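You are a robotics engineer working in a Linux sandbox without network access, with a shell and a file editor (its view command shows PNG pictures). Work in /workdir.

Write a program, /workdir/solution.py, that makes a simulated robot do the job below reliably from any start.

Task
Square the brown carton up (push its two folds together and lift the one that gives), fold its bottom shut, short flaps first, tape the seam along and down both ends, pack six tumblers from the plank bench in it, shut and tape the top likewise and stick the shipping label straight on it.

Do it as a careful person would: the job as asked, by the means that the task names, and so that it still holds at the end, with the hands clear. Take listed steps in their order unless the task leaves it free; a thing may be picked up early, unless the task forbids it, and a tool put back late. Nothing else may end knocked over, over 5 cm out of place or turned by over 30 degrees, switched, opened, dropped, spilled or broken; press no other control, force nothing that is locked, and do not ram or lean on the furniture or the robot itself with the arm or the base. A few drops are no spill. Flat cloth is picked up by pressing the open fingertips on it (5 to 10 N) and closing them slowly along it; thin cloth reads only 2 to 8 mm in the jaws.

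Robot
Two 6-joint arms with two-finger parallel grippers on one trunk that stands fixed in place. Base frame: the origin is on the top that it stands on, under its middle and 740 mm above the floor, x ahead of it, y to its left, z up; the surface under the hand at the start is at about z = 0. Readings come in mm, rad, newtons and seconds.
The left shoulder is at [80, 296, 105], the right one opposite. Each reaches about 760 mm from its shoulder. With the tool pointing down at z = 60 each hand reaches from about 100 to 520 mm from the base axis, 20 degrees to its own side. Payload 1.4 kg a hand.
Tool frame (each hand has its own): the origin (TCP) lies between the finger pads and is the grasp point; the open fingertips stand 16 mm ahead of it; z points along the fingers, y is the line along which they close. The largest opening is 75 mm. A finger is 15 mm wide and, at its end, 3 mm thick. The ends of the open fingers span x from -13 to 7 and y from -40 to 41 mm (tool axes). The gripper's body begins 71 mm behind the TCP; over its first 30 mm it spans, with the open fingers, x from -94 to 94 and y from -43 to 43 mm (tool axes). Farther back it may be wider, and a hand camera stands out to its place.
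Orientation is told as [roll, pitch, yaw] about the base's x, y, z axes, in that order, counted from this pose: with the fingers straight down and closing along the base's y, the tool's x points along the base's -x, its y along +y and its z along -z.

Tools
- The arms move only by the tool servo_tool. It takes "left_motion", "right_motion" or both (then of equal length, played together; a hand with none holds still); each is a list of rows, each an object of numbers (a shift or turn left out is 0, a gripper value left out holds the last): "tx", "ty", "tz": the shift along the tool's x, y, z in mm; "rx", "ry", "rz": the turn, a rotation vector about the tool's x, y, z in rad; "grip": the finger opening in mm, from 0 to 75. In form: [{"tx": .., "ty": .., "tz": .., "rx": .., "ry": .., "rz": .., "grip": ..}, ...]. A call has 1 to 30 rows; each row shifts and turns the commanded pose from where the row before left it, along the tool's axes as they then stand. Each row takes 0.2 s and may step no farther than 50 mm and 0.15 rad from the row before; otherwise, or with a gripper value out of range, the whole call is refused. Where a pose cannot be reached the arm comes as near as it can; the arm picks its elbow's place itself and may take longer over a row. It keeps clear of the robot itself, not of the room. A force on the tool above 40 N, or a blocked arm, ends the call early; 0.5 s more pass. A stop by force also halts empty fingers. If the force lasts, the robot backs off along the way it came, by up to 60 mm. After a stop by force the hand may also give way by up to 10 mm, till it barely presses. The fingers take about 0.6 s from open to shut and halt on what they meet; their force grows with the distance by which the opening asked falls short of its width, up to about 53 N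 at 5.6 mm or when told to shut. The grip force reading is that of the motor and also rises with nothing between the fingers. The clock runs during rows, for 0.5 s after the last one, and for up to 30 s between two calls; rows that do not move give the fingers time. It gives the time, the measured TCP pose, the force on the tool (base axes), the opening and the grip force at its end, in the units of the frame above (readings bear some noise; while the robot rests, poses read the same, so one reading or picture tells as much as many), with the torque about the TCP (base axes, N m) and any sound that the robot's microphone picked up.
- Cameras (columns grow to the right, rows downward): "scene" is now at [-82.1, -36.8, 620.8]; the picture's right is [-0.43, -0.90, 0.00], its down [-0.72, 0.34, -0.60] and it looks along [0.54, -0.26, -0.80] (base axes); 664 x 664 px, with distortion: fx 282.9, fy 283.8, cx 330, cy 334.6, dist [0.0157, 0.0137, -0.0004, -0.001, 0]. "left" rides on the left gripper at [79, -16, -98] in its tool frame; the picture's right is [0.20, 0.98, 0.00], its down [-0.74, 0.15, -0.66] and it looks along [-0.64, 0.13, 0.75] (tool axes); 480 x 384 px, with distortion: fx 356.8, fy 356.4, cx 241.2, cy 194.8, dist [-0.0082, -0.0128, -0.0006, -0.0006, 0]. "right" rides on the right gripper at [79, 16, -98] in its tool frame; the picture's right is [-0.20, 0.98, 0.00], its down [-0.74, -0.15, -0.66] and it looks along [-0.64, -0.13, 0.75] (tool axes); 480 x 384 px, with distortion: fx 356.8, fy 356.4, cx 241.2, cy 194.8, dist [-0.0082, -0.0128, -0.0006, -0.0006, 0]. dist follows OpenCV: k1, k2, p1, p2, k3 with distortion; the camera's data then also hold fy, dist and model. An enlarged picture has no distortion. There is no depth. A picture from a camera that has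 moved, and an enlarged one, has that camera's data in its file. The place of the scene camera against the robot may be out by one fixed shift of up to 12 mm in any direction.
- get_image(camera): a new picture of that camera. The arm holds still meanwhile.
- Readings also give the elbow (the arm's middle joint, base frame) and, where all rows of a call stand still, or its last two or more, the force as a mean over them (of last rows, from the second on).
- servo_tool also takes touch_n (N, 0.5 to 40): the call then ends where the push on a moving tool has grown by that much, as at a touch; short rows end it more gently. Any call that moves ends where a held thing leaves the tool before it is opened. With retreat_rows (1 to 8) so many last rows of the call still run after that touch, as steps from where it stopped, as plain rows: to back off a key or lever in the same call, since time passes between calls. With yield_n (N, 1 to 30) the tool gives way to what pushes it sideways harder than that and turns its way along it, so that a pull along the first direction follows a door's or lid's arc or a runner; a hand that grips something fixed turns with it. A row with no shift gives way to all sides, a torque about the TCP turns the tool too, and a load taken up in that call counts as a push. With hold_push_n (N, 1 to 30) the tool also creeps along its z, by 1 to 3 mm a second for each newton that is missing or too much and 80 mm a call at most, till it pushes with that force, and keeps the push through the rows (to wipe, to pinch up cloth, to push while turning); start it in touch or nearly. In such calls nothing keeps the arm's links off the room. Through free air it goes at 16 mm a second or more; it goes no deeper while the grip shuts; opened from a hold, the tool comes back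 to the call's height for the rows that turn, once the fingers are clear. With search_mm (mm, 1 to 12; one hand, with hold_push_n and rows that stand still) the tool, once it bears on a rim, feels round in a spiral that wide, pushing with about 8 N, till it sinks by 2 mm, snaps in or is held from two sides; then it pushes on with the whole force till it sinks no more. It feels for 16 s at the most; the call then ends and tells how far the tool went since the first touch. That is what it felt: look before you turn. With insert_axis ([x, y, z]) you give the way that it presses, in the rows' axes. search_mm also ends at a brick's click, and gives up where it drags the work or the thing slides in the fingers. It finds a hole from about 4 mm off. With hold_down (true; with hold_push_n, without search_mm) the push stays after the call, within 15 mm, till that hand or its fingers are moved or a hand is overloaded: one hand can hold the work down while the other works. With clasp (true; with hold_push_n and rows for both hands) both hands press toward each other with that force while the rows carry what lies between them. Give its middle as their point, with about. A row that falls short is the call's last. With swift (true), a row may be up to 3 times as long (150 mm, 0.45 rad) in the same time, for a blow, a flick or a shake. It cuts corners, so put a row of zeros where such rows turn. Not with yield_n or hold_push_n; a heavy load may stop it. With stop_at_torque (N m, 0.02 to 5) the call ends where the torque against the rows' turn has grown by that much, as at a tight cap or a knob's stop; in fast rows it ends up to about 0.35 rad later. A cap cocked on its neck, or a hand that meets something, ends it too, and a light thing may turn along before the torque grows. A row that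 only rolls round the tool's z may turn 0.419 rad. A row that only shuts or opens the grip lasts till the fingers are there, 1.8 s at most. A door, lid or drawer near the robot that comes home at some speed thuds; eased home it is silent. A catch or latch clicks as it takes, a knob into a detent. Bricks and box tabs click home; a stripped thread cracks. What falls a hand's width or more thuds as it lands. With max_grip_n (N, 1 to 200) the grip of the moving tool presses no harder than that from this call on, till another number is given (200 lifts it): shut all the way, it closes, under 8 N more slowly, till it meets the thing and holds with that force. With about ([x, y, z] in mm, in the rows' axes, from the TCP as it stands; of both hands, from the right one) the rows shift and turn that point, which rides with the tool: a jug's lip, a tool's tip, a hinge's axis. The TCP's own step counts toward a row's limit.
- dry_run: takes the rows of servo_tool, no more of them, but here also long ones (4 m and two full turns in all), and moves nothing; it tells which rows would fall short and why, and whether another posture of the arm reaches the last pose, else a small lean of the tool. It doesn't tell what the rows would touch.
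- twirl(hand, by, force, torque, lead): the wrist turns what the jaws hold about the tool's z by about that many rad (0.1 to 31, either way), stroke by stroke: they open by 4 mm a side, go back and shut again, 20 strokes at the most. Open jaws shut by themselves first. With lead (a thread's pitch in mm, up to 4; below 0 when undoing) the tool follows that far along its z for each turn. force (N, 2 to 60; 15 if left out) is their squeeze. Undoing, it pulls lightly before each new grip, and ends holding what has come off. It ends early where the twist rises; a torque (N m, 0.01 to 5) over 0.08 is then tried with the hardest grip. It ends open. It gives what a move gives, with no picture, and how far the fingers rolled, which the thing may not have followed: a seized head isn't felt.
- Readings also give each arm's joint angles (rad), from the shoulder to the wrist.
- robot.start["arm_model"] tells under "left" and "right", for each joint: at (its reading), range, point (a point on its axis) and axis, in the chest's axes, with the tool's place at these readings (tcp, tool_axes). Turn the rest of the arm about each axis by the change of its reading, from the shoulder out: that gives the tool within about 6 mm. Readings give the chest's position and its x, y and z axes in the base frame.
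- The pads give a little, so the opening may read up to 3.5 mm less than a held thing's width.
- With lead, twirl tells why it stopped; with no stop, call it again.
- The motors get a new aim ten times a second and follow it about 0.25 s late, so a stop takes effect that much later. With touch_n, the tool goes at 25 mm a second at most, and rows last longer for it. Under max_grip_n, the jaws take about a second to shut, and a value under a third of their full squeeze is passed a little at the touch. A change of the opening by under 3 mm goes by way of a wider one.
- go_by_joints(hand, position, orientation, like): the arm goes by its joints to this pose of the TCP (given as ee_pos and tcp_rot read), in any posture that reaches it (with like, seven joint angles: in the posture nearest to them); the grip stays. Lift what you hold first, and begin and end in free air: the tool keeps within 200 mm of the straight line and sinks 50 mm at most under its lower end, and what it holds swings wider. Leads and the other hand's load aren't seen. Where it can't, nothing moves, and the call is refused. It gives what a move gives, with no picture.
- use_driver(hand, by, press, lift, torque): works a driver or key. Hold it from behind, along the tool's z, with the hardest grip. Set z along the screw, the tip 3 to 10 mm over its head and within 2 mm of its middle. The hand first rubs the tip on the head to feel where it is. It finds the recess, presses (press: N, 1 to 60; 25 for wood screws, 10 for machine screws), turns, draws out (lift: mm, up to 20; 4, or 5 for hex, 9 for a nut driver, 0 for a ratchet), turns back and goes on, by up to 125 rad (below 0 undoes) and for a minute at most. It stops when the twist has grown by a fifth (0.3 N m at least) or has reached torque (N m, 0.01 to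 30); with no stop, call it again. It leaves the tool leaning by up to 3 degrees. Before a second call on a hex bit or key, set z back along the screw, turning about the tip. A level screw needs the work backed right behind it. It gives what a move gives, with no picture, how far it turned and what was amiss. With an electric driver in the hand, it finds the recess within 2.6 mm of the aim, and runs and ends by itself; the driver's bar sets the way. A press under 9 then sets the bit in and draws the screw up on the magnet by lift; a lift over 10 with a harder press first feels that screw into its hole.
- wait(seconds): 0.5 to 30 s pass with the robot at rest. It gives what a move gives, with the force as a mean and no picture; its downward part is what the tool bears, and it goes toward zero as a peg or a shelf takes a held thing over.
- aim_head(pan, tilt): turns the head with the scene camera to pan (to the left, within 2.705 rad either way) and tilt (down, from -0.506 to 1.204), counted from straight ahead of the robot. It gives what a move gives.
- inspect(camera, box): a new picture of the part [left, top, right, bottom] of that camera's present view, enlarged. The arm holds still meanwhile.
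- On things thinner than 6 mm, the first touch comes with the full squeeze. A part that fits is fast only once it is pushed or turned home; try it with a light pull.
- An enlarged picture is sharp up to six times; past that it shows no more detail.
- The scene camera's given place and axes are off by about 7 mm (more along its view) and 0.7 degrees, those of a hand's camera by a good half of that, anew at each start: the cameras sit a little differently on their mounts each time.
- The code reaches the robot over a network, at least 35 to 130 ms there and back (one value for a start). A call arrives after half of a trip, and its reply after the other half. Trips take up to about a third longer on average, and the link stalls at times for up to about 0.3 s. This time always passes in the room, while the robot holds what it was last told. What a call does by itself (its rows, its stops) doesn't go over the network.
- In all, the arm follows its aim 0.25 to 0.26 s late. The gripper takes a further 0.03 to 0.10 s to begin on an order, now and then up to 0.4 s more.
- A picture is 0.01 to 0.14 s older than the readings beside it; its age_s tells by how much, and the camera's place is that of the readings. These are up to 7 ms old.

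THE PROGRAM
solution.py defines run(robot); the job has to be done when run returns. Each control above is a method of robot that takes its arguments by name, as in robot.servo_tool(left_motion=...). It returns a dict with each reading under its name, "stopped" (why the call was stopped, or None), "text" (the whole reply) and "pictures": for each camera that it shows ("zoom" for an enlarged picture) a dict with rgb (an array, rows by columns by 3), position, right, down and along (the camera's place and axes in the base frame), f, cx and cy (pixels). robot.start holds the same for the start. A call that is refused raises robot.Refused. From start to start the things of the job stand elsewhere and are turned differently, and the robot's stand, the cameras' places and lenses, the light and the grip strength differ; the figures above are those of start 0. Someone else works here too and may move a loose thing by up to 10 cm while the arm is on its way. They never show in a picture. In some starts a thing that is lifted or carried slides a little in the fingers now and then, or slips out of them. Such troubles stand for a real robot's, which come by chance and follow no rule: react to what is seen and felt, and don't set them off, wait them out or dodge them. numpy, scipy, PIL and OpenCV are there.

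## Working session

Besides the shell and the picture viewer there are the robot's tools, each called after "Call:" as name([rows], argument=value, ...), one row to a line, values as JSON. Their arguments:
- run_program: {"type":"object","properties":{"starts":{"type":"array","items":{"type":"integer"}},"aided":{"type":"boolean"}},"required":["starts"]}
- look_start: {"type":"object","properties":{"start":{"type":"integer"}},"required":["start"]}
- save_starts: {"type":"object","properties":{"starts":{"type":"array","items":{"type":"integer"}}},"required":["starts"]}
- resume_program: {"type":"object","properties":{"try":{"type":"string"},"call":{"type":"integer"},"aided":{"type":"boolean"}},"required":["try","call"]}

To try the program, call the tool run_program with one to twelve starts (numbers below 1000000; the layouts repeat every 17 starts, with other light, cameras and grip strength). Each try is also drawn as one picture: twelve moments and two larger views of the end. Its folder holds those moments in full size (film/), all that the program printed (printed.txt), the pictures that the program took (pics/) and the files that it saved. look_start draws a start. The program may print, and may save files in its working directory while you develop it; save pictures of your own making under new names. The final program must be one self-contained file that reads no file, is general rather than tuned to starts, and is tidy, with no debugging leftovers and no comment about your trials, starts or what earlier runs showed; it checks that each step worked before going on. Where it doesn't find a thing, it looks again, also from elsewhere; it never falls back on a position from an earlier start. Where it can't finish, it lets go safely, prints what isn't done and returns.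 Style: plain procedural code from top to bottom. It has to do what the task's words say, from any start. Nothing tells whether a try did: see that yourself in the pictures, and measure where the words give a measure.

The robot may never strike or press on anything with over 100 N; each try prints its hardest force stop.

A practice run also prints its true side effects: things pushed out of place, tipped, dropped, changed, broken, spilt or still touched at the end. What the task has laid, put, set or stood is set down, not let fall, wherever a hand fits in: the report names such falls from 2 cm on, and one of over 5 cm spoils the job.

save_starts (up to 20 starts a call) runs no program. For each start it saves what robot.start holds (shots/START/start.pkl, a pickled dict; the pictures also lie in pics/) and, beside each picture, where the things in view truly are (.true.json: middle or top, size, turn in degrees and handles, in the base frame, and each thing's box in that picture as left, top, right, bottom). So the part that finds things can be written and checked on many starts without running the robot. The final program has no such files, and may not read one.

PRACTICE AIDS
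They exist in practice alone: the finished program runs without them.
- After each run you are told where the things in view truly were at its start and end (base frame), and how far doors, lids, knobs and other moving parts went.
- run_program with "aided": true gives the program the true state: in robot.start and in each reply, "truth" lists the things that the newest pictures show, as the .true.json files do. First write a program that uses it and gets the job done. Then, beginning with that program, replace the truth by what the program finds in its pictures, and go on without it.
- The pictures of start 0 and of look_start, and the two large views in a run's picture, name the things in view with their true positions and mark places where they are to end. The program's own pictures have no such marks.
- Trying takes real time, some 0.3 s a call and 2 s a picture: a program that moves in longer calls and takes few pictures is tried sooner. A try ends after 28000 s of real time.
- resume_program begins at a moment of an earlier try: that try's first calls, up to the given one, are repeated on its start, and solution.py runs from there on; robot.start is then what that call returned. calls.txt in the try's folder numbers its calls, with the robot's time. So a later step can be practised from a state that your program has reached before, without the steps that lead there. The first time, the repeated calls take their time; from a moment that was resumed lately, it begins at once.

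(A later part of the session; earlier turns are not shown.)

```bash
            if (x0 - 4 < spot[0] < x1 + 4 and y0 - 4 < spot[1] < y1 + 4 and all(np.hypot(*(spot - s)) > 30 for s in found)
                    and solid_distance(vec(*spot, 5), STATE['solids']['carton']) > 0):
                found.append(spot)
        if len(found) >= 6 - len(STATE['packed']):
            return found
    return None


def see_tumblers():
    spots = search('tumblers', tumblers_on_bench)
    for name in list(STATE['tumblers']):
        forget_tumbler(name)
    for k, spot in enumerate(spots):
        note_tumbler('tumbler %d' % k, spot)
    print('tumblers', np.round(spots).tolist())  # DEV


def see_gun():
    note_gun(search('tape gun', gun_in))


def see_label():
    note_label(search('label', label_in))


def carton_view(frame, shape, margin):
    points = carton_panels(**shape)[0].reshape(-1, 3)
    return look_at(corners(frame, *zip(points.min(0) - [margin, margin, 0], points.max(0) + [margin, margin, 0])))


def see_carton(*expected):
    """Finds the carton in one of the expected (frame, shape) pairs, at first near them and then farther off, and gives
    its shape. Without any, it is expected as last noted."""
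    expected = expected or [(STATE['carton'], STATE['shape'])]
    for margin, shifts in ((50, (0,)), (140, (-100, -50, 0, 50, 100))):
        view = carton_view(*expected[0], margin)
        fits = [(*fit_carton(view, shape, shifted(frame, (dx, dy, 0)), 32, 0.24), shape)
                for frame, shape in expected for dx in shifts for dy in shifts]
        frame, support, shape = max(fits, key=lambda fit: fit[1])
        DEV_CARTON(frame, [round(f[1], 2) for f in fits[:4]])  # DEV
        if support > 0.6:
            note_carton(frame, shape)
            STATE['carton view'] = view
            return shape
        park(*(h for h in SIDE if h not in STATE['holding']))
    raise Trouble('the carton is not to be seen in the shape that it should have')


def see_flaps(*flaps):
    """The angles of these upper flaps in the last picture of the carton."""
    upper = flap_angles(STATE['carton view'], {'upper': (0, 0, 0, 0)} | STATE['shape'], STATE['carton'], flaps)['upper']
    print('flaps', upper)  # DEV
    return [upper[k] for k in flaps]


def confirm_carton():
    """With the hands beside it, makes sure that the carton still stands where it did."""
    frame, shape = STATE['carton'], STATE['shape']
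    seen, support = fit_carton(carton_view(frame, shape, 20), shape, frame, 14, 0)
    print('confirm', round(support, 2), round(apart(seen, frame)[0]))  # DEV
    if support < 0.45 or apart(seen, frame)[0] > 9:
        raise Trouble('the carton has been moved')


def survey():
    wall, leaflet = search('wall and leaflet', fixtures_in)
    STATE['solids']['wall'] = solid(wall, (0, 200), (-2000, 2000), (-100, 1500))
    STATE['solids']['leaflet'] = solid(leaflet @ pose(R=ry(np.pi / 6)), (0, 170), (-210, 210), (0, 306))
    STATE['wood'] = free_wood(STATE['overview'])
    see_label()
    note_carton(search('carton', flat_carton_in), FLAT)
    see_tumblers()
    see_gun()
    STATE['homes'] = {'label': STATE['label'], 'gun': STATE['gun']}
E
cat > src/g_shift.py <<'E'


# ---------------------------------------------------------------- shifting things over the bench

BENCH_FRICTION = 0.38
WORK_ZONE = [solid(np.eye(4), (30, 355), (-150, 140), (0, 250)), solid(np.eye(4), (30, 320), (-300, 320), (0, 250))]
FEEDER_OUTLINE = np.vstack([pieces_of(loop(rectangle(-26, 92, -60, 60, -40)))[:, 0], rectangle(-50, 0, -38, 38, 0)])


def frames_along(stations, spacing):
    frames = [stations[0]]
    for A, B in zip(stations, stations[1:]):
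        count = max(1, int(np.ceil(max(np.divide(apart(A, B), (spacing, spacing / 200))))))
        frames += [between(A, B, (k + 1) / count) for k in range(count)]
    return frames


def sweep_room(frames, outline, boxes):
    """How far a thing stays from these boxes on its way. What it stands close to at first only must not get closer."""
    margin = np.inf
    for box in boxes:
        distances = [solid_distance(apply(T, outline), box).min() for T in frames]
        margin = min(margin, min(distances) + max(0, 22 - distances[0]))
    return margin


def drag_poses(frames, spots, opening, ignore):
    """The roomiest way for both right fingertips to stay on one of these spots of a thing while it passes the frames."""
    def ways():
        for spot, turn in itertools.product(spots, np.radians([0, 30, -30, 60, -60, 90, -90])):
            outward = [np.arctan2(*(apply(T, spot)[:2] - (60, -300))[::-1]) - yaw_of(T) for T in (frames[0], frames[-1])]
            azimuth = outward[0] + wrap(outward[1] - outward[0]) / 2 + turn
            tilted = ((T @ fingers_at(spot, leaning(azimuth, tilt), (6, 0, 16)) for tilt in np.arange(0, 1.11, 0.05)) for T in frames)
            way = [next((T for T in poses if reach_margin('right', T) > 0.07), None) for poses in map(list, tilted)]
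            if all(T is not None for T in way):
                yield [raised('right', way[0], 50), *way, raised('right', way[-1], 50)]

    return roomiest('right', ways(), opening, ignore, ample=18)


def drag(way, opening, push, weight, confirm):
    """Presses both fingertips on a thing and takes it along. The height of its top is felt anew for each stretch."""
    point = vec(6, 0, 16)
    travel({'right': opening}, right=way[0])
    confirm()
    move(step=10, right=[shifted(way[1], 12 * Z), pushing('right', way[1], -0.6 * push * Z, point)])
    for first in range(1, len(way) - 2, 3):
        stretch = way[first:min(first + 4, len(way) - 1)]
        level = np.clip(apply(where('right'), point)[2] - apply(stretch[0], point)[2], -10, 10) * Z
        pull = BENCH_FRICTION * (push + weight) * unit(apply(stretch[-1], point) - apply(stretch[0], point) + 1e-6)
        move(step=12, right=[pushing('right', shifted(T, level), pull - push * Z, point) for T in stretch])
        print('   drag', level[2].round(), (apply(where('right'), point) - apply(stretch[-1], point)).round())  # DEV
    here = where('right')
    move(step=8, right=[pushing('right', here, -0.6 * push * Z, point), shifted(here, 15 * Z), raised('right', here, 50)])


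def carry_poses(hand, start, goal, half, height, opening, ignore):
    """Poses for clasping the wall on the hand's side, half from the middle, from one place to another."""
    def at(frame, out, up, lean):
        return frame @ on_wall(vec(0, SIDE[hand] * (half + out), height + up), -SIDE[hand] * Y, 0 * Z, lean)

    return roomiest(hand, ([at(start, 25, 70, lean), at(start, 14, 0, lean), at(start, 0, 0, lean),
                            at(goal, 0, 0, lean), at(goal, 16, 0, lean), at(goal, 25, 70, lean)]
                           for lean in (0.65, 0.5, 0.8, 0.35)), opening, ignore, ample=18)


def carry(poses, start, goal, opening, squeeze, pull, lift, confirm):
    """Clasps a thing between both hands and takes it from one place to another."""
    def clasped(hand, k, frame, up, force):
        return pushing(hand, shifted(poses[hand][k], up * Z), force - squeeze * SIDE[hand] * frame[:3, 1])

    force = pull * unit(goal[:3, 3] - start[:3, 3] + 1e-6)
    travel({h: opening for h in SIDE}, **{h: poses[h][0] for h in SIDE})
    confirm()
    move(step=20, **{h: poses[h][1] for h in SIDE})
    move(step=8, **{h: [poses[h][2], clasped(h, 2, start, 0, 0), clasped(h, 2, start, lift, force),
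                        clasped(h, 3, goal, lift, force), clasped(h, 3, goal, 0, 0), poses[h][3], poses[h][4]] for h in SIDE})
    move(step=20, **{h: poses[h][5] for h in SIDE})


def carton_clasp(goal):
    """Where the carton is clasped to take it to the goal: the margin, each hand's poses, and the two frames."""
    start, shape = STATE['carton'], STATE['shape']
    crosswise = abs(start[1, 0]) > 0.8
    turn = place(0, 0, -90 * np.sign(start[1, 0]) if crosswise else 0)
    plans = {h: carry_poses(h, start @ turn, goal @ turn, 104 if crosswise else 74, max(55, shape['height']), 45, ['carton'])
             for h in SIDE}
    return min(plan[0] for plan in plans.values()), {h: plans[h][1] for h in SIDE}, start @ turn, goal @ turn


def bring_carton(goal, within=8.0):
    """Carries the carton to the goal unless it stands close enough to it."""
    for last in (False, False, True):
        distance, angle = apart(STATE['carton'], goal)
        if max(distance, 130 * angle) < within * (1 + last):
            return
        margin, poses, start, end = carton_clasp(goal)
        print('carry', round(distance), round(np.degrees(angle)), 'margin', round(margin))  # DEV
        if margin < -10 or last:
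            raise Trouble('the carton cannot be brought to its place')
        loaded = len(STATE['packed']) / 6
        carry(poses, start, end, 45, 5 + 3 * loaded, loaded, 8, confirm_carton)
        see_carton((goal, STATE['shape']))


def feeder_clasp(goal, ignore=()):
    start, end = (T @ pose((41, 0, -LABEL_HEIGHT)) for T in (STATE['label'], goal))
    plans = {h: carry_poses(h, start, end, 60, 35, 60, ['feeder', 'label', *ignore]) for h in SIDE}
    return min(plan[0] for plan in plans.values()), {h: plans[h][1] for h in SIDE}, start, end


def feeder_berth():
    """The nearest place for the feeder outside the work zone."""
    label, best = STATE['label'], (-np.inf, None)
    boxes = [STATE['solids'][name] for name in ('wall', 'leaflet', 'gun')]
    for shift in sorted([0 * Z, *level_grid(-10, 200, -200, 200, 10).reshape(-1, 3)], key=np.linalg.norm):
        goal = shifted(label, shift)
        if min(solid_distance(apply(goal, FEEDER_OUTLINE), zone).min() for zone in WORK_ZONE) > (8 if shift.any() else -3):
            if not shift.any():
                return label
            margin = sweep_room(frames_along([label, goal], 30), FEEDER_OUTLINE, boxes)
            margin = min(margin, feeder_clasp(goal, STATE['tumblers'])[0] if margin > best[0] else margin)
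            best = max(best, (margin, goal), key=lambda option: option[0])
            if margin > 12:
                break
    print('berth', best[0], best[1][:2, 3] - label[:2, 3])  # DEV
    if best[0] < 0:
        raise Trouble('there is no place to slide the label feeder to')
    return best[1]


def slide_feeder(goal, confirm):
    margin, poses, start, end = feeder_clasp(goal)
    print('slide feeder', margin)  # DEV
    if margin < -5:
        raise Trouble('the hands have no room beside the label feeder')
    carry(poses, start, end, 60, 20, 7, 0, confirm)
    note_label(goal)
    park('left', 'right')
E
cat > src/h_tumbler.py <<'E'


# ---------------------------------------------------------------- tumblers

GLASS_GRIP = 49.0
GRASP_TILTS = (0, 0.3, 0.5, 0.7)
ROW_Y = 39.0


def tumbler_grasp(hand, spot, tilt, name):
    """The roomiest pose with that tilt for holding a tumbler at a spot on the bench, and its margin."""
    outward = np.arctan2(spot[1] - 300 * SIDE[hand], spot[0] - 60)
    grasps = (pose((*spot[:2], GLASS_GRIP), leaning(outward + turn, tilt))
              for turn in np.radians([0, 20, -20, 40, -40, 60, -60, 80, -80, 100, -100]))
    margin, way = roomiest(hand, ([T, raised(hand, T, 65)] for T in grasps if reach_margin(hand, T) > 0.03), 68, [name], ample=14)
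    return margin, way and way[0]


def take_tumbler(hand, name, grasp):
    """Looks at a tumbler from close by, grips it and lifts it."""
    travel({hand: 68}, **{hand: raised(hand, grasp, 65)})
    x, y = grasp[:2, 3]
    seen = min(tumblers_in(look(hand), (x - 15, x + 15, y - 15, y + 15), hidden=5), default=vec(1e3, 1e3),
               key=lambda spot: np.hypot(*(spot - (x, y))))
    print('take', hand, name, grasp[:2, 3].round(), (seen - (x, y)).round(1))  # DEV
    if np.hypot(*(seen - (x, y))) > 15:
        raise Trouble('a tumbler is not where it was')
    grasp = pose((*seen, GLASS_GRIP), grasp[:3, :3])
    move(step=15, **{hand: [shifted(grasp, 30 * Z), grasp]})
    if not 38 < set_grip(hand, 0, max_grip_n=15) < 54:
        set_grip(hand, 68)
        raise Trouble('the fingers have missed a tumbler')
    forget_tumbler(name)
    held = where(hand)
    STATE['holding'][hand] = (name, grasp, held[2, 3])
    STATE['held'][hand] = apply(inverse(held), np.vstack([ring_of(GLASS_RADIUS, (*held[:2, 3], z), 6) for z in (0, 58)]))
    move(step=20, **{hand: [shifted(grasp, 30 * Z), raised(hand, grasp, 65)]})


def let_go(hand, opening):
    set_grip(hand, opening)
    del STATE['holding'][hand]
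    STATE['held'][hand], STATE['load'][hand] = np.zeros((0, 3)), (0, None)


def put_tumbler(hand, spot):
    name, _, height = STATE['holding'][hand]
    spot = shifted(spot, (height - spot[2, 3]) * Z)
    travel(**{hand: raised(hand, spot, 65)})
    move(step=15, **{hand: [shifted(spot, 30 * Z), shifted(spot, 8 * Z), shifted(spot, -3 * Z)]})
    here = where(hand)
    let_go(hand, 68)
    note_tumbler(name, here[:3, 3])
    move(step=20, **{hand: [shifted(spot, 30 * Z), raised(hand, spot, 65)]})


def base_distance(hand, spot):
    return np.hypot(spot[0] - 60, spot[1] - 300 * SIDE[hand])


def free_spots(name, zones):
    """Places on the bench where a tumbler would stand clear of the zones and of everything else."""
    grid, free = (a[::4, ::4] for a in STATE['wood'])
    spots = grid[(free > 40) & (grid[..., 0] > 100) & (grid[..., 0] < 560) & (np.abs(grid[..., 1]) < 520)]
    for margin, box in [(35, zone) for zone in zones] + [(58, box) for n, box in STATE['solids'].items() if n != name]:
        spots = spots[solid_distance(spots + 10 * Z, box) > margin]
    return spots


def relocate(name, spots, takers=()):
    """Moves a tumbler to the first of these spots that a hand can set it down on, and from which these takers can
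    grip it upright. Tells whether there was one."""
    for needed in (10, 3):
        grasps = [(h, tilt, *tumbler_grasp(h, STATE['tumblers'][name], tilt, name)) for tilt in GRASP_TILTS for h in SIDE]
        grasps = [grasp for grasp in grasps if grasp[2] > needed]
        for spot in spots if grasps else ():
            for hand, tilt, _, grasp in grasps:
                margin, there = tumbler_grasp(hand, spot, tilt, name)
                if margin > needed and all(tumbler_grasp(h, spot, 0, name)[0] > needed for h in takers):
                    print('relocate', hand, tilt, spot[:2])  # DEV
                    park(OTHER[hand])
                    take_tumbler(hand, name, grasp)
                    put_tumbler(hand, there)
                    return True
    return False


def clear_tumblers(zones):
    """Sets the tumblers that stand in these zones aside, if possible where the hands that will pack them reach well."""
    def blocking():
        return [n for n, spot in STATE['tumblers'].items() if min(solid_distance(spot + 10 * Z, zone) for zone in zones) < 30]

    def best_spots(name):
        aside = [spot for n, spot in STATE['tumblers'].items() if n not in blocking()]
        short = [h for h in ('right', 'left') if sum(base_distance(h, spot) < 440 for spot in aside) < 3] or ['left']
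        return sorted(free_spots(name, zones), key=lambda spot: np.linalg.norm(spot - STATE['tumblers'][name]) + 3 * min(
            max(0, base_distance(h, spot) - 435) + 30 * k for k, h in enumerate(short)))

    while blocking():
        if not any(relocate(name, best_spots(name)) for name in sorted(blocking(), key=lambda n: -STATE['tumblers'][n][0])):
            raise Trouble('a tumbler cannot be moved out of the way')
    park('left', 'right')


def well_path(hand, x, y, heights):
    """Poses above one another in the open carton, tilted only as far as the wrist needs at each height."""
    path = []
    for z in heights:
        poses = [STATE['carton'] @ pose((x, y, z), leaning(-SIDE[hand] * np.pi / 2, tilt)) for tilt in np.arange(0, 0.9, 0.04)]
        path.append(next((T for T in poses if reach_margin(hand, T) > 0.05), poses[0]))
    return path


def shove_tumbler(hand, end):
    """With shut fingers, pushes the last tumbler of the hand's row into the corner at that end."""
    y = ROW_Y * SIDE[hand]
    set_grip(hand, 0, max_grip_n=200)
    move(step=15, **{hand: well_path(hand, 0, y, (120, 56))})
    steer(hand, well_path(hand, 46 * end, y, (56,))[0], within=3, step=6, axes=(1, 1, 0))
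    print('   shoved', tip_in(STATE['carton'], hand).round())  # DEV
    move(step=20, **{hand: well_path(hand, 25 * end, y, (70, 120, 155, 185, 215, 245))})


def pack_tumbler(hand):
    """Sets the held tumbler down in the hand's own row: the first two go into its corners, the third between them."""
    end = (1, -1, 0)[STATE['packed'].count(hand)]
    seat = (9 if end else 5) + STATE['holding'][hand][2]
    path = well_path(hand, 38 * end, ROW_Y * SIDE[hand], (245, 215, 185, 155, 120, seat + 10, seat - 3))
    confirm_carton()
    travel(**{hand: path[0]})
    move(step=15, **{hand: path[1:]})
    above = where(hand)[2, 3] - seat
    print('   packed', hand, tip_in(STATE['carton'], hand, (0, 0, 0)).round(), round(above), gap(hand))  # DEV
    if above > 14:
        move(step=15, **{hand: path[4::-1]})
        raise Trouble('a tumbler does not go down to the floor of the carton')
    let_go(hand, 58)
    STATE['packed'].append(hand)
    move(step=15, **{hand: path[4]})
    if end:
        shove_tumbler(hand, end)
    else:
        move(step=20, **{hand: path[3::-1]})


def pack_next():
    """Packs one tumbler, or else moves one to where a hand whose row isn't full can grip it upright."""
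    hands = [h for h in ('right', 'left') if STATE['packed'].count(h) < 3]
    options = [(base_distance(OTHER[h], spot), h, name, *tumbler_grasp(h, spot, 0, name))
               for h in hands for name, spot in STATE['tumblers'].items()]
    options = [option for option in options if option[3] > 5]
    if options:
        _, hand, name, _, grasp = max(options, key=lambda option: option[0])
        park(OTHER[hand])
        take_tumbler(hand, name, grasp)
        pack_tumbler(hand)
        park(hand)
        see_carton()
    elif not any(relocate(name, sorted(free_spots(name, []), key=lambda s: np.linalg.norm(s - spot)
                                       + 5 * max(0, base_distance(hands[0], s) - 430)), hands[:1])
                 for name, spot in list(STATE['tumblers'].items())):
        raise Trouble('no hand can get at a tumbler')
E
cat > src/i_turn.py <<'E'


# ---------------------------------------------------------------- squaring the carton and turning it over

SQUARING_SITE, STANDING_SITE, SITE = place(192, -18, -90), place(195, -5, -90), place(192, -40, 10)


def flat_route():
    """The frames through which the flat carton is dragged to its site, clear of what stands on the bench."""
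    outline = pieces_of(loop(rectangle(-170, 170, -115, 115, 6)))[:, 0]
    boxes = [STATE['solids'][name] for name in ('feeder', 'leaflet', 'gun', 'handle')]
    start, best = STATE['carton'], (-np.inf, None)
    half_way = between(start, SQUARING_SITE, 0.5)
    detours = sorted(itertools.product((0, -25, -50, -80, -110), (0, -60, -120), (0, 12, -12, 24)), key=lambda d: np.abs(d).sum())
    for dx, dy, turn in detours:
        frames = frames_along([start, shifted(half_way, (dx, dy, 0)) @ place(0, 0, turn), SQUARING_SITE], 35)
        best = max(best, (min(22, sweep_room(frames, outline, boxes)) - 1e-3 * len(frames), frames), key=lambda option: option[0])
        if best[0] > 21:
            break
    print('route', best[0], len(best[1]))  # DEV
    return best[1]


def wedge(azimuth, tilt, up):
    """Tilted fingers, one above the other."""
    return tool_axes(leaning(azimuth, tilt)[:, 2], up * Z)


def square_carton():
    """The left fingertips stop one fold; the right hand pushes the other toward it, lifts it and swings it well past
    upright, since the card springs back."""
    sheet, lower_tip = STATE['carton'] @ place(0, 0, 90), vec(3, -25, 16)

    def stop(z):
        return sheet @ fingers_at((0, 174, z), wedge(-1.36, 0.8, -1))

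    def lifter(y, z):
        return sheet @ fingers_at((0, y, z), wedge(np.pi / 2, 0.35, 1), lower_tip)

    def lift(*stations):
        move(step=8, right=[pushing('right', lifter(-30 - 140 * np.cos(np.radians(angle)), 140 * np.sin(np.radians(angle)) + z),
                                    sheet[:3, :3] @ (0, onward, up), lower_tip) for angle, onward, up, z in stations])
        print('   lift', stations[-1][0], tip_in(sheet, 'right', lower_tip).round(), tip_in(sheet, 'left').round())  # DEV

    travel({'left': 0, 'right': 50}, left=stop(60), right=lifter(-180, 60))
    confirm_carton()
    move(step=15, left=stop(22), right=lifter(-180, 22))
    left_level, level = feel_down('left'), feel_down('right', lower_tip) + 2
    print('   levels', left_level, level - 2)  # DEV
    move(step=3, left=pushing('left', stop(left_level), -5 * Z), right=lifter(-180, level))
    lift((0, 3, 0, level), (0, 14, 1, level), (5, 18, 2, 0))
    lift((10, 18, 2, -2), (15, 15, 1, -4))
    lift((20, 12, 1, -5), (30, 10, 0, -6), (45, 8, 0, -8))
    lift((60, 7, -1, -10), (75, 6, -2, -10), (90, 6, -4, -10), (100, 4, -8, -10))
    move(left=[shifted(stop(30), 40 * sheet[:3, 1]), shifted(stop(90), sheet[:3, :3] @ (30, 40, 0))])
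    swing(left=PARKED)
    lift((110, 3, -8, -10), (120, 2, -8, -10), (135, 3, -12, -10))
    pause(2)
    lift((120, 0, -4, -10), (105, 0, -2, -10), (90, 0, 0, -5), (85, -2, 2, 20))
    move(right=lifter(-90, 170))


def clasp_path(hand, spots, turns, inward, opening):
    """Poses that keep both fingertips on a wall while it turns, with the hand leaning where the arm has most room."""
    outline = hand_points(hand, opening)
    knots = [0, len(spots) // 2, len(spots) - 1]
    options = []
    for first in np.linspace(0.25, 0.75, 11):
        best = [max((min(room(hand, on_wall(spots[k] - back * inward, inward, turns[k] - first * turns[-1], lean), outline)
                         for back in (-15, 12)), lean) for lean in np.radians([15, 22, 30, 37])) for k in knots]
        options.append((min(best)[0], first, [lean for _, lean in best]))
    margin, first, leans = max(options)
    print('clasp', hand, round(margin), first, np.degrees(leans))  # DEV
    return [on_wall(spot, inward, turn - first * turns[-1], np.interp(k, knots, leans))
            for k, (spot, turn) in enumerate(zip(spots, turns))]


def roll_over(frame, half, goal):
    """Clasps the two walls that stand half from the middle along the frame's y, and tips the carton's top away from
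    the robot by a quarter turn, with its middle ending over the goal."""
    axis, carton = frame[:3, 1], STATE['carton']
    middle = apply(carton, STATE['shape']['height'] * Z)
    outline = apply(carton, carton_panels(**STATE['shape'])[0].reshape(-1, 3)) - middle
    shares = np.r_[0, np.linspace(0, 0.82, 8), 0.82, 1]
    lifts = np.r_[0, np.full(8, 18), 0, -3]
    centres = [vec(*(middle + share * (goal[:3, 3] - middle))[:2], lift - (outline @ turn_matrix(axis * np.pi / 2 * share)[2]).min())
               for share, lift in zip(shares, lifts)]
    turns = [axis * np.pi / 2 * min(share, 0.82) for share in shares]
    inward = {h: -SIDE[h] * axis for h in SIDE}
    paths = {h: clasp_path(h, [c - half * inward[h] for c in centres], turns, inward[h], 30) for h in SIDE}
    travel({h: 30 for h in SIDE}, **{h: on_wall(centres[0] - (half + 20) * inward[h] + 110 * Z, inward[h], 0 * Z, 0.65) for h in SIDE})
    confirm_carton()
    move(**{h: shifted(paths[h][0], -12 * inward[h]) for h in SIDE})
    pushes = np.r_[np.full(len(shares) - 1, 6), 3]
    held = {h: [pushing(h, T, push * inward[h] + 0.5 * Z) for T, push in zip(paths[h], pushes)] for h in SIDE}
    move(step=6, **{h: held[h][0] for h in SIDE})
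    move(step=12, turn=0.07, **{h: held[h][1:] for h in SIDE})
    move(step=8, **{h: shifted(paths[h][-1], -12 * inward[h]) for h in SIDE})
    move(**{h: on_wall(centres[-1] - (half + 25) * inward[h] + 90 * Z, inward[h], 0 * Z, 0.65) for h in SIDE})


def turn_by_flap(goal):
    """Holds an upright long flap of the standing carton and slides it round to the goal."""
    start, rim, options = STATE['carton'], 234, []
    for hand, side, along, tilt, roll, end in itertools.product(
            SIDE, (1, -1), (-70, 0, 70), (-0.7, -0.5, 0.5, 0.7), (0, np.pi), (goal, goal @ place(0, 0, 180))):
        grasp = pose((along, 72 * side, rim - 20), ry(tilt) @ rz(roll) @ TOOL_DOWN)
        clear = pose((along, 72 * side, rim + 20), ry(np.sign(tilt) * 1.0) @ rz(roll) @ TOOL_DOWN)
        outline = hand_points(hand, 30)
        body = apply(grasp, outline[outline[:, 2] < -65])
        poses = [start @ clear, *(between(start, end, share) @ grasp for share in np.linspace(0, 1, 5)), end @ clear]
        if (body[np.abs(body[:, 0]) < 115, 2] > rim + 8).all() and min(reach_margin(hand, T) for T in poses) > 0:
            options.append((min(clearance(hand, T, outline, ['carton']) for T in poses), hand, poses))
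    margin, hand, poses = max(options, key=lambda option: option[0], default=(-1, None, None))
    print('turn by flap', margin, hand)  # DEV
    if margin < 0:
        raise Trouble('no hand can turn the carton round')
    park(OTHER[hand])
    travel({hand: 36}, **{hand: poses[0]})
    move(step=15, **{hand: poses[1]})
    set_grip(hand, 0, max_grip_n=200)
    move(turn=0.08, **{hand: [shifted(T, 3 * Z) for T in poses[1:-1]] + [poses[-2]]})
    set_grip(hand, 36)
    move(**{hand: poses[-1]})
    note_carton(goal, STATE['shape'])
    park(hand)
E
python3 - <<'E'
s=open('/workdir/src_old/h_flaps.py').read()
s=s.replace('''def tip_in(frame, hand):
    return apply(inverse(frame), apply(where(hand), TIP))
''','''def fold_flap_pair(frame, half, hinge, leans, yaw, opening, furthest):
    """Both hands at once fold the two upper flaps that stand half from the middle along the frame's y, and hold them
    for a while. The fingers' lean from upright goes from the first value to the second as the flaps come level."""
    def at(hand, angle, push=0.0, off=0.0):
        inward, a = -SIDE[hand] * Y, np.radians(angle)
        along, normal = np.cos(a) * Z + np.sin(a) * inward, np.cos(a) * inward - np.sin(a) * Z
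        R = leaning((yaw - np.pi / 2) * SIDE[hand], np.radians(np.interp(angle, (0, 90), leans)))
        tip = hinge * Z - half * inward + 53 * along - (2 + off) * normal
        return pushing(hand, frame @ fingers_at(tip, R), push * frame[:3, :3] @ normal)

    def go(*stations):
        move(step=10, **{h: [at(h, *station) for station in stations] for h in SIDE})
        print('   fold', stations[-1], *(tip_in(frame, h).round() for h in SIDE))  # DEV

    travel({h: opening for h in SIDE}, **{h: raised(h, at(h, 0, 0, 25), 40) for h in SIDE})
    confirm_carton()
    go((0, 0, 20), (0, 0, 5), (15, 1.5), (30, 3), (45, 4))
    go(*((angle, 4) for angle in np.linspace(60, furthest, 6)), (furthest, 7))
    pause(4)
    go(*((angle,) for angle in np.linspace(furthest - 15, furthest - 75, 5)))
    move(**{h: raised(h, shifted(aim(h), 35 * SIDE[h] * frame[:3, 1]), 40) for h in SIDE})
    park('left', 'right')
''')
s=s.replace('''def crease_top_short_flaps(carton):
    """Each hand in turn folds its flap down onto the tumblers, while the other backs the carton's far end."""
    travel({h: 0 for h in SIDE}, **{h: raised(h, at_top_end(h, carton, -22, 46), 50) for h in SIDE})
''','''def crease_top_short_flaps(hands):
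    """Each of these hands in turn folds its flap down onto the tumblers, while the other backs the carton's far end."""
    carton = STATE['carton']
    travel({h: 0 for h in SIDE}, **{h: raised(h, at_top_end(h, carton, -22, 46), 50) for h in SIDE})
    confirm_carton()
''')
s=s.replace('''    for hand, stop in OTHER.items():
        inward = -SIDE[hand] * carton[:3, 0]
''','''    for hand in hands:
        stop, inward = OTHER[hand], -SIDE[hand] * carton[:3, 0]
''')
s=s.replace("            print('carton', carton[:2, 3]); snap(BOX)  # DEV\n","")
s=s.replace("STATE['robot'].wait(seconds=2)","pause(6)").replace("STATE['robot'].wait(seconds=4)","pause(6)")
s=s.replace("    snap(BOX)  # DEV\n    return carton\n","    return carton\n")
s=s.replace("def hold_top_short_flaps(carton):","def hold_top_short_flaps():").replace('''    """Leaves one open finger of the left hand on each short flap."""
''','''    """Leaves one open finger of the left hand on each short flap."""
    carton = STATE['carton']

''')
s=s.replace("def fold_top_long_flaps(carton):","def fold_top_long_flaps():").replace("    poses = {}\n","    carton, poses = STATE['carton'], {}\n")
s=s.replace("def long_flap_poses(hand, carton, hinge, other):","def long_flap_poses(hand, carton, other):").replace("long_flap_poses(hand, carton, 95, arm_at","long_flap_poses(hand, carton, arm_at").replace("hinge + z)","95 + z)")
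s=s.replace("snap(BOX)","snap()")
open('/workdir/src/j_flaps.py','w').write(s)
E
cat > src/k_tape.py <<'E'


# ---------------------------------------------------------------- taping

PALM_PUSH = 15.0
GUN_GRIP = pose((25, 0, -2), np.diag([1.0, -1, -1]) @ ry(0.17))
GUN_OUTLINE = np.vstack([ring_of(radius, centre + z * Z, count) for z in (-26, 26)
                         for centre, radius, count in ((ROLL, ROLL_RADIUS, 10), (ROLLER, 12, 4), (vec(219, -9, 0), 3, 1))]
                        + [(u, 0, z) for u in (-64, 0) for z in (-16, 16)])
GUN_PARTS = ('gun', 'handle')


def gun_grasp_room(gun):
    grasp = gun @ GUN_GRIP
    return roomiest('right', [[grasp, raised('right', grasp, 100)]], 62, GUN_PARTS)[0]


def confirm_gun():
    """Finds the gun's handle in the right hand's camera, close to where it was."""
    gun = STATE['gun']
    seen, _ = fit_gun(view := look('right'), gun)
    values, inside = sample(view, apply(seen, level_grid(-50, 45, -5, 5, 4, 14)), tones(view))
    red = np.mean(values[inside][:, 2] > 0.55) if inside.any() else 0
    offset = apply(inverse(gun) @ seen, GUN_GRIP[:3, 3]) - GUN_GRIP[:3, 3]
    print('confirm gun', round(red, 2), offset.round(1), np.degrees(apart(seen, gun)[1]).round(1))  # DEV
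    if red < 0.6 or np.linalg.norm(offset) > 14 or apart(seen, gun)[1] > 0.1:
        raise Trouble('the tape gun has been moved')
    return shifted(gun, gun[:3, :3] @ offset)


def drag_gun(goal):
    """Slides the gun, pressing on its roll, as far toward the goal as the arm reaches."""
    gun = STATE['gun']
    for share in (1, 0.97, 0.94, 0.9, 0.8, 0.6):
        frames = frames_along([gun, between(gun, goal, share)], 30)
        near = unit(apply(inverse(gun), (60, -300, 0)) * [1, 1, 0] - ROLL)
        margin, way = drag_poses(frames, [ROLL + 26 * Z + off * near for off in (0, 15, 28, 36)], 36, GUN_PARTS)
        print('drag gun', share, margin)  # DEV
        if margin > 3:
            drag(way, 36, 8, 3.6, lambda: None)
            note_gun(frames[-1])
            return see_gun()
    raise Trouble('the tape gun is out of reach')


def draw_gun_near():
    """Slides the gun toward the robot till the hand can grip it from above."""
    grid, free = STATE['wood']
    for _ in range(3):
        gun = STATE['gun']
        if gun_grasp_room(gun) > 5:
            return
        boxes = [box for name, box in STATE['solids'].items() if name not in GUN_PARTS] + WORK_ZONE
        goals = (shifted(gun, shift) @ place(0, 0, turn) for turn in (0, -15, 15) for shift in patch(-480, 60, -150, 480, 30))
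        goals = sorted((T for T in goals if 250 < base_distance('right', T[:3, 3]) < 410), key=lambda T: np.dot(apart(T, gun), (1, 150)))
        goal = next((T for T in goals if free.ravel()[np.linalg.norm(grid - apply(T, 60 * X), axis=2).argmin()] > 60
                     and sweep_room(frames_along([gun, T], 60), GUN_OUTLINE, boxes) > 20 and gun_grasp_room(T) > 15), None)
        if goal is None:
            break
        print('gun goal', goal[:2, 3], np.degrees(yaw_of(goal)))  # DEV
        drag_gun(goal)
    raise Trouble('the tape gun cannot be brought within reach')


def note_gun_grip(grip):
    STATE['gun grip'] = grip
    STATE['held']['right'] = apply(inverse(grip), GUN_OUTLINE)
    STATE['load']['right'] = (3.6, apply(inverse(grip), (105, 10, 0)))


def take_gun():
    see_gun()
    draw_gun_near()
    travel({'right': 62}, right=raised('right', STATE['gun'] @ GUN_GRIP, 80))
    gun = confirm_gun()
    grasp = gun @ GUN_GRIP
    move(step=15, right=shifted(grasp, 30 * Z))
    steer('right', grasp, within=2.5)
    if not 17 < set_grip('right', 0, max_grip_n=200) < 27:
        set_grip('right', 62)
        raise Trouble('the fingers have missed the tape gun')
    held = inverse(gun) @ where('right')
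    STATE['holding']['right'] = ('gun', gun, None)
    note_gun_grip(pose((held[0, 3], 0, held[2, 3]), np.diag([1.0, -1, -1]) @ ry(np.arcsin(held[0, 2]))))
    for part in GUN_PARTS:
        del STATE['solids'][part]
    move(step=15, right=[shifted(grasp, 30 * Z), raised('right', grasp, 100)])


def put_gun_down():
    gun = STATE['holding']['right'][1]
    spot = gun @ STATE['gun grip']
    travel(right=raised('right', spot, 100))
    move(step=15, right=shifted(spot, 25 * Z))
    lead = steer('right', shifted(spot, 10 * Z), within=3)
    move(step=5, right=shifted(spot, lead - 4 * Z))
    STATE['load']['right'] = (0, None)
    move(step=5, right=shifted(spot, lead))
    let_go('right', 62)
    note_gun(gun)
    move(step=20, right=[shifted(spot, 30 * Z), raised('right', spot, 80)])


def true_up_gun():
    """Sees by the span of tape above the roller whether the gun has swung sideways in the fingers, and allows for it."""
    grip = STATE['gun grip']
    gun, sideways = where('right') @ inverse(grip), np.arange(-70, 70.1, 0.5)
    points = apply(gun, np.array([[(u, -44, z) for z in sideways] for u in range(200, 230, 6)]))
    shares = np.convolve(tape_shares(look_at(points), points).mean(0) - 0.5, np.ones(96) / 96, 'same')
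    offset = sideways[shares > shares.max() - 0.01].mean()
    print('gun sideways', offset, shares.max().round(2))  # DEV
    if shares.max() < 0.2:
        raise Trouble('the tape gun is not in the hand as it should be')
    note_gun_grip(pose(grip[:3, 3], ry(offset / 190) @ grip[:3, :3]))


def gun_pose(carton, along, z, slope):
    """The gun with its roller that far along the seam toward the robot, its handle raised by slope (degrees)."""
    c, s = np.cos(np.radians(slope)), np.sin(np.radians(slope))
    return carton @ fingers_at((-along, 0, z), np.array([[c, s, 0], [0, 0, -1], [-s, c, 0]]), ROLLER) @ STATE['gun grip']


def palm_spot(top, spots, opening):
    """The roomiest of these (x, y, lean, yaw) for laying the left hand's fingers on the carton, straight edges down."""
    ways = ([STATE['carton'] @ on_wall(vec(x, y, top + 4), rz(yaw) @ -Y, 0 * Z, lean)] for x, y, lean, yaw in spots)
    margin, way = roomiest('left', ways, opening, ['carton'], extra=lambda T: pushing_room('left', T, -PALM_PUSH * Z, opening))
    print('palm', margin)  # DEV
    return way[0]


def tape_seam(shut, depth):
    """The left hand holds the flaps shut; the gun rolls up the far end, along the seam and down the near end, that deep
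    on both. Tells whether it laid one unbroken strip and cut it off."""
    top, forward, sideways = shut['height'] + 47.5, STATE['carton'][:3, 0], STATE['carton'][:3, 1]
    offset = np.zeros(3)

    def roller():
        return apply(inverse(STATE['gun grip']), ROLLER)

    def roll(*stations):
        """Each station: along, height over the top, slope, and the pushes toward the robot and down."""
        carton = STATE['carton'] @ pose(offset)
        move(step=7, turn=0.06, right=[pushing('right', gun_pose(carton, along, top + z, slope), -onward * forward - down * Z, roller())
                                       for along, z, slope, onward, down in stations])
        reached = tip_in(STATE['carton'], 'right', roller())
        offset[1] = np.clip(offset[1] - 0.6 * reached[1], -15, 15)
        print('   roll', stations[-1], (reached - top * Z).round(), gap('right'), STATE['reading'].get('heard') or '')  # DEV
        return str(STATE['reading'].get('heard'))

    def press(T, down, ahead=0, z=0, back=0):
        return pushing('left', shifted(T, z * Z + back * sideways), ahead * forward - down * Z, (7, 0, 0 if T is across else 16))

    across = palm_spot(top, [(-30, -31, 0.1 if top > 130 else 0.17, yaw) for yaw in (0, -0.15, 0.15)], 50)
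    travel({'left': 50}, left=shifted(across, 75 * Z))
    confirm_carton()
    move(step=10, left=[press(across, 1, z=45), press(across, 1, z=22, back=12), press(across, 1, z=10, back=14),
                        press(across, 4, back=14), press(across, PALM_PUSH, back=14), press(across, PALM_PUSH, 2, back=14)])
    carton, support = fit_carton(carton_view(STATE['carton'], shut, 20), shut, STATE['carton'], 16, 0.08)
    DEV_CARTON(carton, support)  # DEV
    if support < 0.45:
        raise Trouble('the flaps do not lie shut under the hand')
    note_carton(carton, shut)
    beside = palm_spot(top, [(10, 55, lean, yaw) for yaw in (-0.5, -0.7, -0.3) for lean in (0.5, 0.65)], 10)
    travel(right=gun_pose(carton, -130, top + 40, 88))
    true_up_gun()
    for push in (5.5, 7.5, None):
        if push is None:
            roll((-130, 40, 88, 0, 0))
            raise Trouble('the tape does not take on the far end')
        roll((-130, -depth, 88, 0, 0))
        heard = roll((-116, -depth, 88, 0, 0), (-116, -depth, 88, 1.5, -0.5), (-116, -depth, 88, 3, -1), (-116, -depth, 88, push, -1))
        heard += roll((-116, -25, 88, push, -0.5))
        middle = roll((-116, -4, 88, push, -0.5))
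        if 'rip' in heard + middle:
            break
        roll((-130, -4, 88, 0, 0))
    middle += roll((-116, -4, 88, 1.5, 0))
    offset[0] = np.clip(tip_in(carton, 'right', roller())[0] - 115, -10, 10)
    middle += roll((-116, 8, 88, 1.5, -1), (-108, 17, 88, 0.5, -1), (-92, 17, 88, 0, 0))
    middle += roll((-92, 12, 88, 0.5, 3), (-88, 12, 88, 0.5, 5.5))
    middle += roll((-48, 12, 88, 0.5, 5.5))
    snap()  # DEV
    offset[0] = 0
    move(step=12, left=[press(across, 2, back=14), press(across, 0, z=20)])
    move(step=12, grips={'left': 10}, left=[press(beside, 0, z=25), press(beside, 4), press(beside, PALM_PUSH)])
    for station in ((-10, 12, 70, 1, 5), (35, 12, 55, 1, 5), (70, 12, 42, 1, 5), (95, 12, 35, 1, 5)):
        middle += roll(station)
    middle += roll((102, 12, 30, 1, 4.5), (112, 12, 30, 1, 1), (126, 8, 30, 0, 0), (126, -11, 30, 0, 0))
    move(left=press(beside, PALM_PUSH, -2))
    middle += roll((116, -11, 30, -3, 0), (116, -12, 30, -6, 0.5), (116, -25, 30, -6, 0.7))
    roll((116, -depth, 30, -6, 0.7))
    snap()  # DEV
    cut = any('snap' in roll((116, -depth, slope, -4, 0)) for slope in (42, 52, 62))
    roll((135, -depth, 50, 0, 0), (145, 30, 55, 0, 0))
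    move(step=15, left=[press(beside, 2), press(beside, 0, z=60)])
    return cut and 'rip' in middle and 'snap' not in middle


def tape_shows():
    """Whether the last picture of the carton shows tape all along the seam and down the near end."""
    top = STATE['shape']['height'] + 48
    lines = ([(x, y, top) for x in range(-96, 97, 6) for y in (-12, 12)], [(-104, y, top - z) for z in range(6, 33, 4) for y in (-12, 12)])
    shares = [tape_shares(STATE['carton view'], apply(STATE['carton'], [line])).mean() for line in lines]
    print('tape shows', shares)  # DEV
    return shares[0] > 0.9 and shares[1] > 0.7
E
cat > src/l_label.py <<'E'


# ---------------------------------------------------------------- the label

LABEL_SITES = [place(240, -60, 30), place(200, 40, 10), place(200, -40, -20), place(230, 40, 35), place(260, -100, 30),
               place(200, 40, -25), place(180, 100, 0), place(220, -120, 0), place(200, -120, 35)]
LABEL_OUTLINE = np.array([(x, y, z) for x, z in ((50, -18), (0, -5)) for y in (-38, 38)], float)


def pinch(azimuth, lean, up, back=0):
    """The fingers above and below the label's free end, in the label's frame."""
    return fingers_at(vec(-35, -20 * np.sin(azimuth), 0) - back * rz(azimuth) @ X, wedge(azimuth, np.pi / 2 - lean, up))


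def laying_poses(spot, azimuth, up, pitch):
    """The label hangs steeply, touches down with its far end and is bent down along the spot."""
    x, z = 50 - 85 * np.cos(pitch + 0.08), 85 * np.sin(pitch + 0.08)
    return [spot @ pose((along, 0, height), ry(pitch)) @ pose(35 * X) @ pinch(azimuth, 0, up)
            for along, height in ((x, z + 40), (x, z + 10), (x, z - 2), (x - 10, z - 14), (x - 24, z - 32), (-28, 22))]


def dab_poses(hand, spot, alongs, other=None):
    """The roomiest way to press the fingertips on the label at these places along it: above each, then on it."""
    turns = (leaning(-SIDE[hand] * azimuth, tilt) @ rz(roll)
             for tilt in (0.3, 0.5, 0.7) for azimuth in (0.9, 1.25, 0.5, 1.6) for roll in (0, 0.7, -0.7))
    return roomiest(hand, ([fingers_at(apply(spot, (x, 0, z)), R) for x in alongs for z in (35, 0)] for R in turns),
                    36, ['carton'], other, ample=12)


def label_plan():
    """The best way to pick the label and to lay it along the seam on one half of the carton, with the carton where it
    stands or at another site: its margin, the site, the hand, the poses for both and for the helping hand, the spot."""
    label, here, best = STATE['label'], STATE['carton'], (-np.inf,)
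    for site in [here] + LABEL_SITES:
        note_carton(here, TOP_TAPED)
        limit = 14 if site is here else min(14, carton_clasp(site)[0] + 8, sweep_room(
            frames_along([here, site], 50), pieces_of(loop(rectangle(-104, 104, -74, 74, 73)))[:, 0],
            [box for name, box in STATE['solids'].items() if name != 'carton']))
        note_carton(site, TOP_TAPED)
        for hand, azimuth, up in itertools.product(('right', 'left'), np.radians([0, 25, -25, 50, -50, 75, -75]), (1, -1)):
            if best[0] >= limit:
                break
            ways = ([shifted(label @ pinch(azimuth, lean, up, 35), 50 * Z), label @ pinch(azimuth, lean, up, 35),
                     label @ pinch(azimuth, lean, up), shifted(label @ pinch(azimuth, lean, up), 75 * Z)] for lean in (0.4, 0.5, 0.3))
            picking, pick = roomiest(hand, ways, 30, ['label', 'feeder'], ample=limit)
            for side, turn, pitch in itertools.product((-1, 1), (0, 180), (1.0, 1.15)):
                if picking <= best[0]:
                    break
                spot = site @ place(0, 26 * side, turn) @ pose(97 * Z)
                laying, lay = roomiest(hand, [laying_poses(spot, azimuth, up, pitch)], 0, ample=picking)
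                if laying > best[0]:
                    helping, help_poses = dab_poses(OTHER[hand], spot, [32], arm_at(hand, lay[-1], 0))
                    if min(laying, helping + 2) > best[0]:
                        best = (min(laying, helping + 2), site, hand, pick, lay, help_poses, spot, azimuth, up)
        if best[0] >= 11:
            break
    note_carton(here, TOP_TAPED)
    print('label plan', round(best[0]), best[1][:2, 3], round(np.degrees(yaw_of(best[1]))), best[2], np.degrees(best[7]), best[8])  # DEV
    return best


def confirm_label():
    seen = label_near(STATE['label'])
    print('confirm label', seen is not None and apart(seen, STATE['label']))  # DEV
    if seen is None or apart(seen, STATE['label'])[0] > 6:
        raise Trouble('the label has been moved')


def lay_label(hand, pick, lay, help_poses, azimuth, up):
    """Pinches the label off the feeder and lays it; the other hand pins it while the fingers slide off."""
    helper = OTHER[hand]
    park(helper)
    travel({hand: 30}, **{hand: pick[0]})
    confirm_label()
    lead = steer(hand, pick[1], within=2, step=15)
    steer(hand, pick[2], lead=lead, within=2)
    set_grip(hand, 0, max_grip_n=200)
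    STATE['holding'][hand] = ('label', None, None)
    STATE['held'][hand] = apply(inverse(pinch(azimuth, 0, up)), LABEL_OUTLINE)
    move(step=6, **{hand: pick[3]})
    snap([STATE['label'][:3, 3] + s * vec(100, 100, 50) for s in (1, -1)])  # DEV
    STATE['labelled'] = True
    del STATE['solids']['label']
    travel(**{hand: lay[0]})
    lead = 0 * Z
    for T in lay[1:]:
        lead = steer(hand, T, lead=lead, within=2, step=6)
    STATE['held'][hand] = np.zeros((0, 3))
    travel({helper: 36}, **{helper: help_poses[0]})
    dab(helper, help_poses[1], 8)
    snap()  # DEV
    let_go(hand, 16)
    move(step=6, **{hand: aim(hand) @ pose(-50 * Z)})
    move(step=15, **{helper: help_poses[0], hand: raised(hand, aim(hand), 20)})
    park('left', 'right')


def dab(hand, T, push):
    """Presses straight down at T, without a sideways slide."""
    lead = steer(hand, shifted(T, 14 * Z), within=2, axes=(1, 1, 0))
    move(step=6, **{hand: shifted(pushing(hand, T, -push * Z), lead)})


def smooth_label(spot):
    """Presses the label on from its middle to its ends."""
    plans = [(*dab_poses(h, spot, (0, 36, -20, -38)), h) for h in SIDE]
    _, poses, hand = max(plans, key=lambda plan: plan[0])
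    travel({hand: 36}, **{hand: poses[0]})
    for above, T in zip(poses[::2], poses[1::2]):
        move(step=20, **{hand: above})
        dab(hand, T, 8)
        move(step=12, **{hand: above})
    park(hand)
E
cat > src/z_job.py <<'E'


# ---------------------------------------------------------------- the job, step by step
# Each step starts from what it sees, so that it can be taken up again after a mishap.

def make_room():
    """Moves the tumblers and, if it must be, the label feeder out of the way of the carton and the hands."""
    label, berth = STATE['label'], feeder_berth()
    zones = list(WORK_ZONE)
    if berth is not label:
        zones += [solid(T, (-50, 110), (-190, 190), (-75, 100)) for T in frames_along([label, berth], 40)]
    note_label(berth)
    zones += [solid(T, (-180, 180), (-125, 125), (0, 100)) for T in flat_route()]
    note_label(label)
    clear_tumblers(zones)
    if berth is not label:
        slide_feeder(berth, confirm_label)
        see_label()
    see_tumblers()
    clear_tumblers(zones)


def fetch_carton():
    for _ in range(4):
        distance, angle = apart(STATE['carton'], SQUARING_SITE)
        if distance < 14 and angle < 0.09:
            return
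        spots = [(x, y, 13) for y in (0, 30, -30) for x in (-60, 0, -100, 60)]
        margin, way = drag_poses(flat_route(), spots, 75, ['carton'])
        print('drag', round(distance), round(np.degrees(angle)), 'margin', margin)  # DEV
        if margin < 0:
            break
        drag(way, 75, 12, 1, confirm_carton)
        note_carton(SQUARING_SITE, FLAT)
        park('right')
        see_carton()
    raise Trouble('the flat carton cannot be brought between the arms')


def square_up():
    if STATE['shape'] is FLAT:
        fetch_carton()
        flat = STATE['carton']
        square_carton()
        note_carton(flat @ place(-65, 0, 0), TUBE)
        park('right')
        if see_carton((STATE['carton'], TUBE), (flat, FLAT)) is FLAT:
            raise Trouble('the carton has not opened')


def tip_over(before, after, site, turn, half):
    """Rolls the carton from one shape into the next, unless it has that already."""
    if STATE['shape'] is before:
        bring_carton(site, 14)
        start = STATE['carton']
        goal = pose(site[:3, 3], start[:3, :3])
        roll_over(start @ place(0, 0, turn), half, goal)
        if see_carton((goal, after), (start, before)) is before:
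            raise Trouble('the carton has not turned over')


def stand_bottom_up():
    tip_over(TUBE, STANDING, STANDING_SITE, 90, 104)


def fold_bottom_short_flaps():
    bring_carton(STANDING_SITE, 14)
    fold_flap_pair(STATE['carton'] @ place(0, 0, 90), 102, 158, (52, 30), 0, 20, 138)
    see_carton((STATE['carton'], HALF_FOLDED), (STATE['carton'], STANDING))
    if min(see_flaps(0, 1)) < 66:
        raise Trouble('a short bottom flap has not stayed down')


def fold_bottom_long_flaps():
    if apart(STATE['carton'], SITE)[1] > 0.6:
        turn_by_flap(SITE)
        see_carton()
    bring_carton(SITE)
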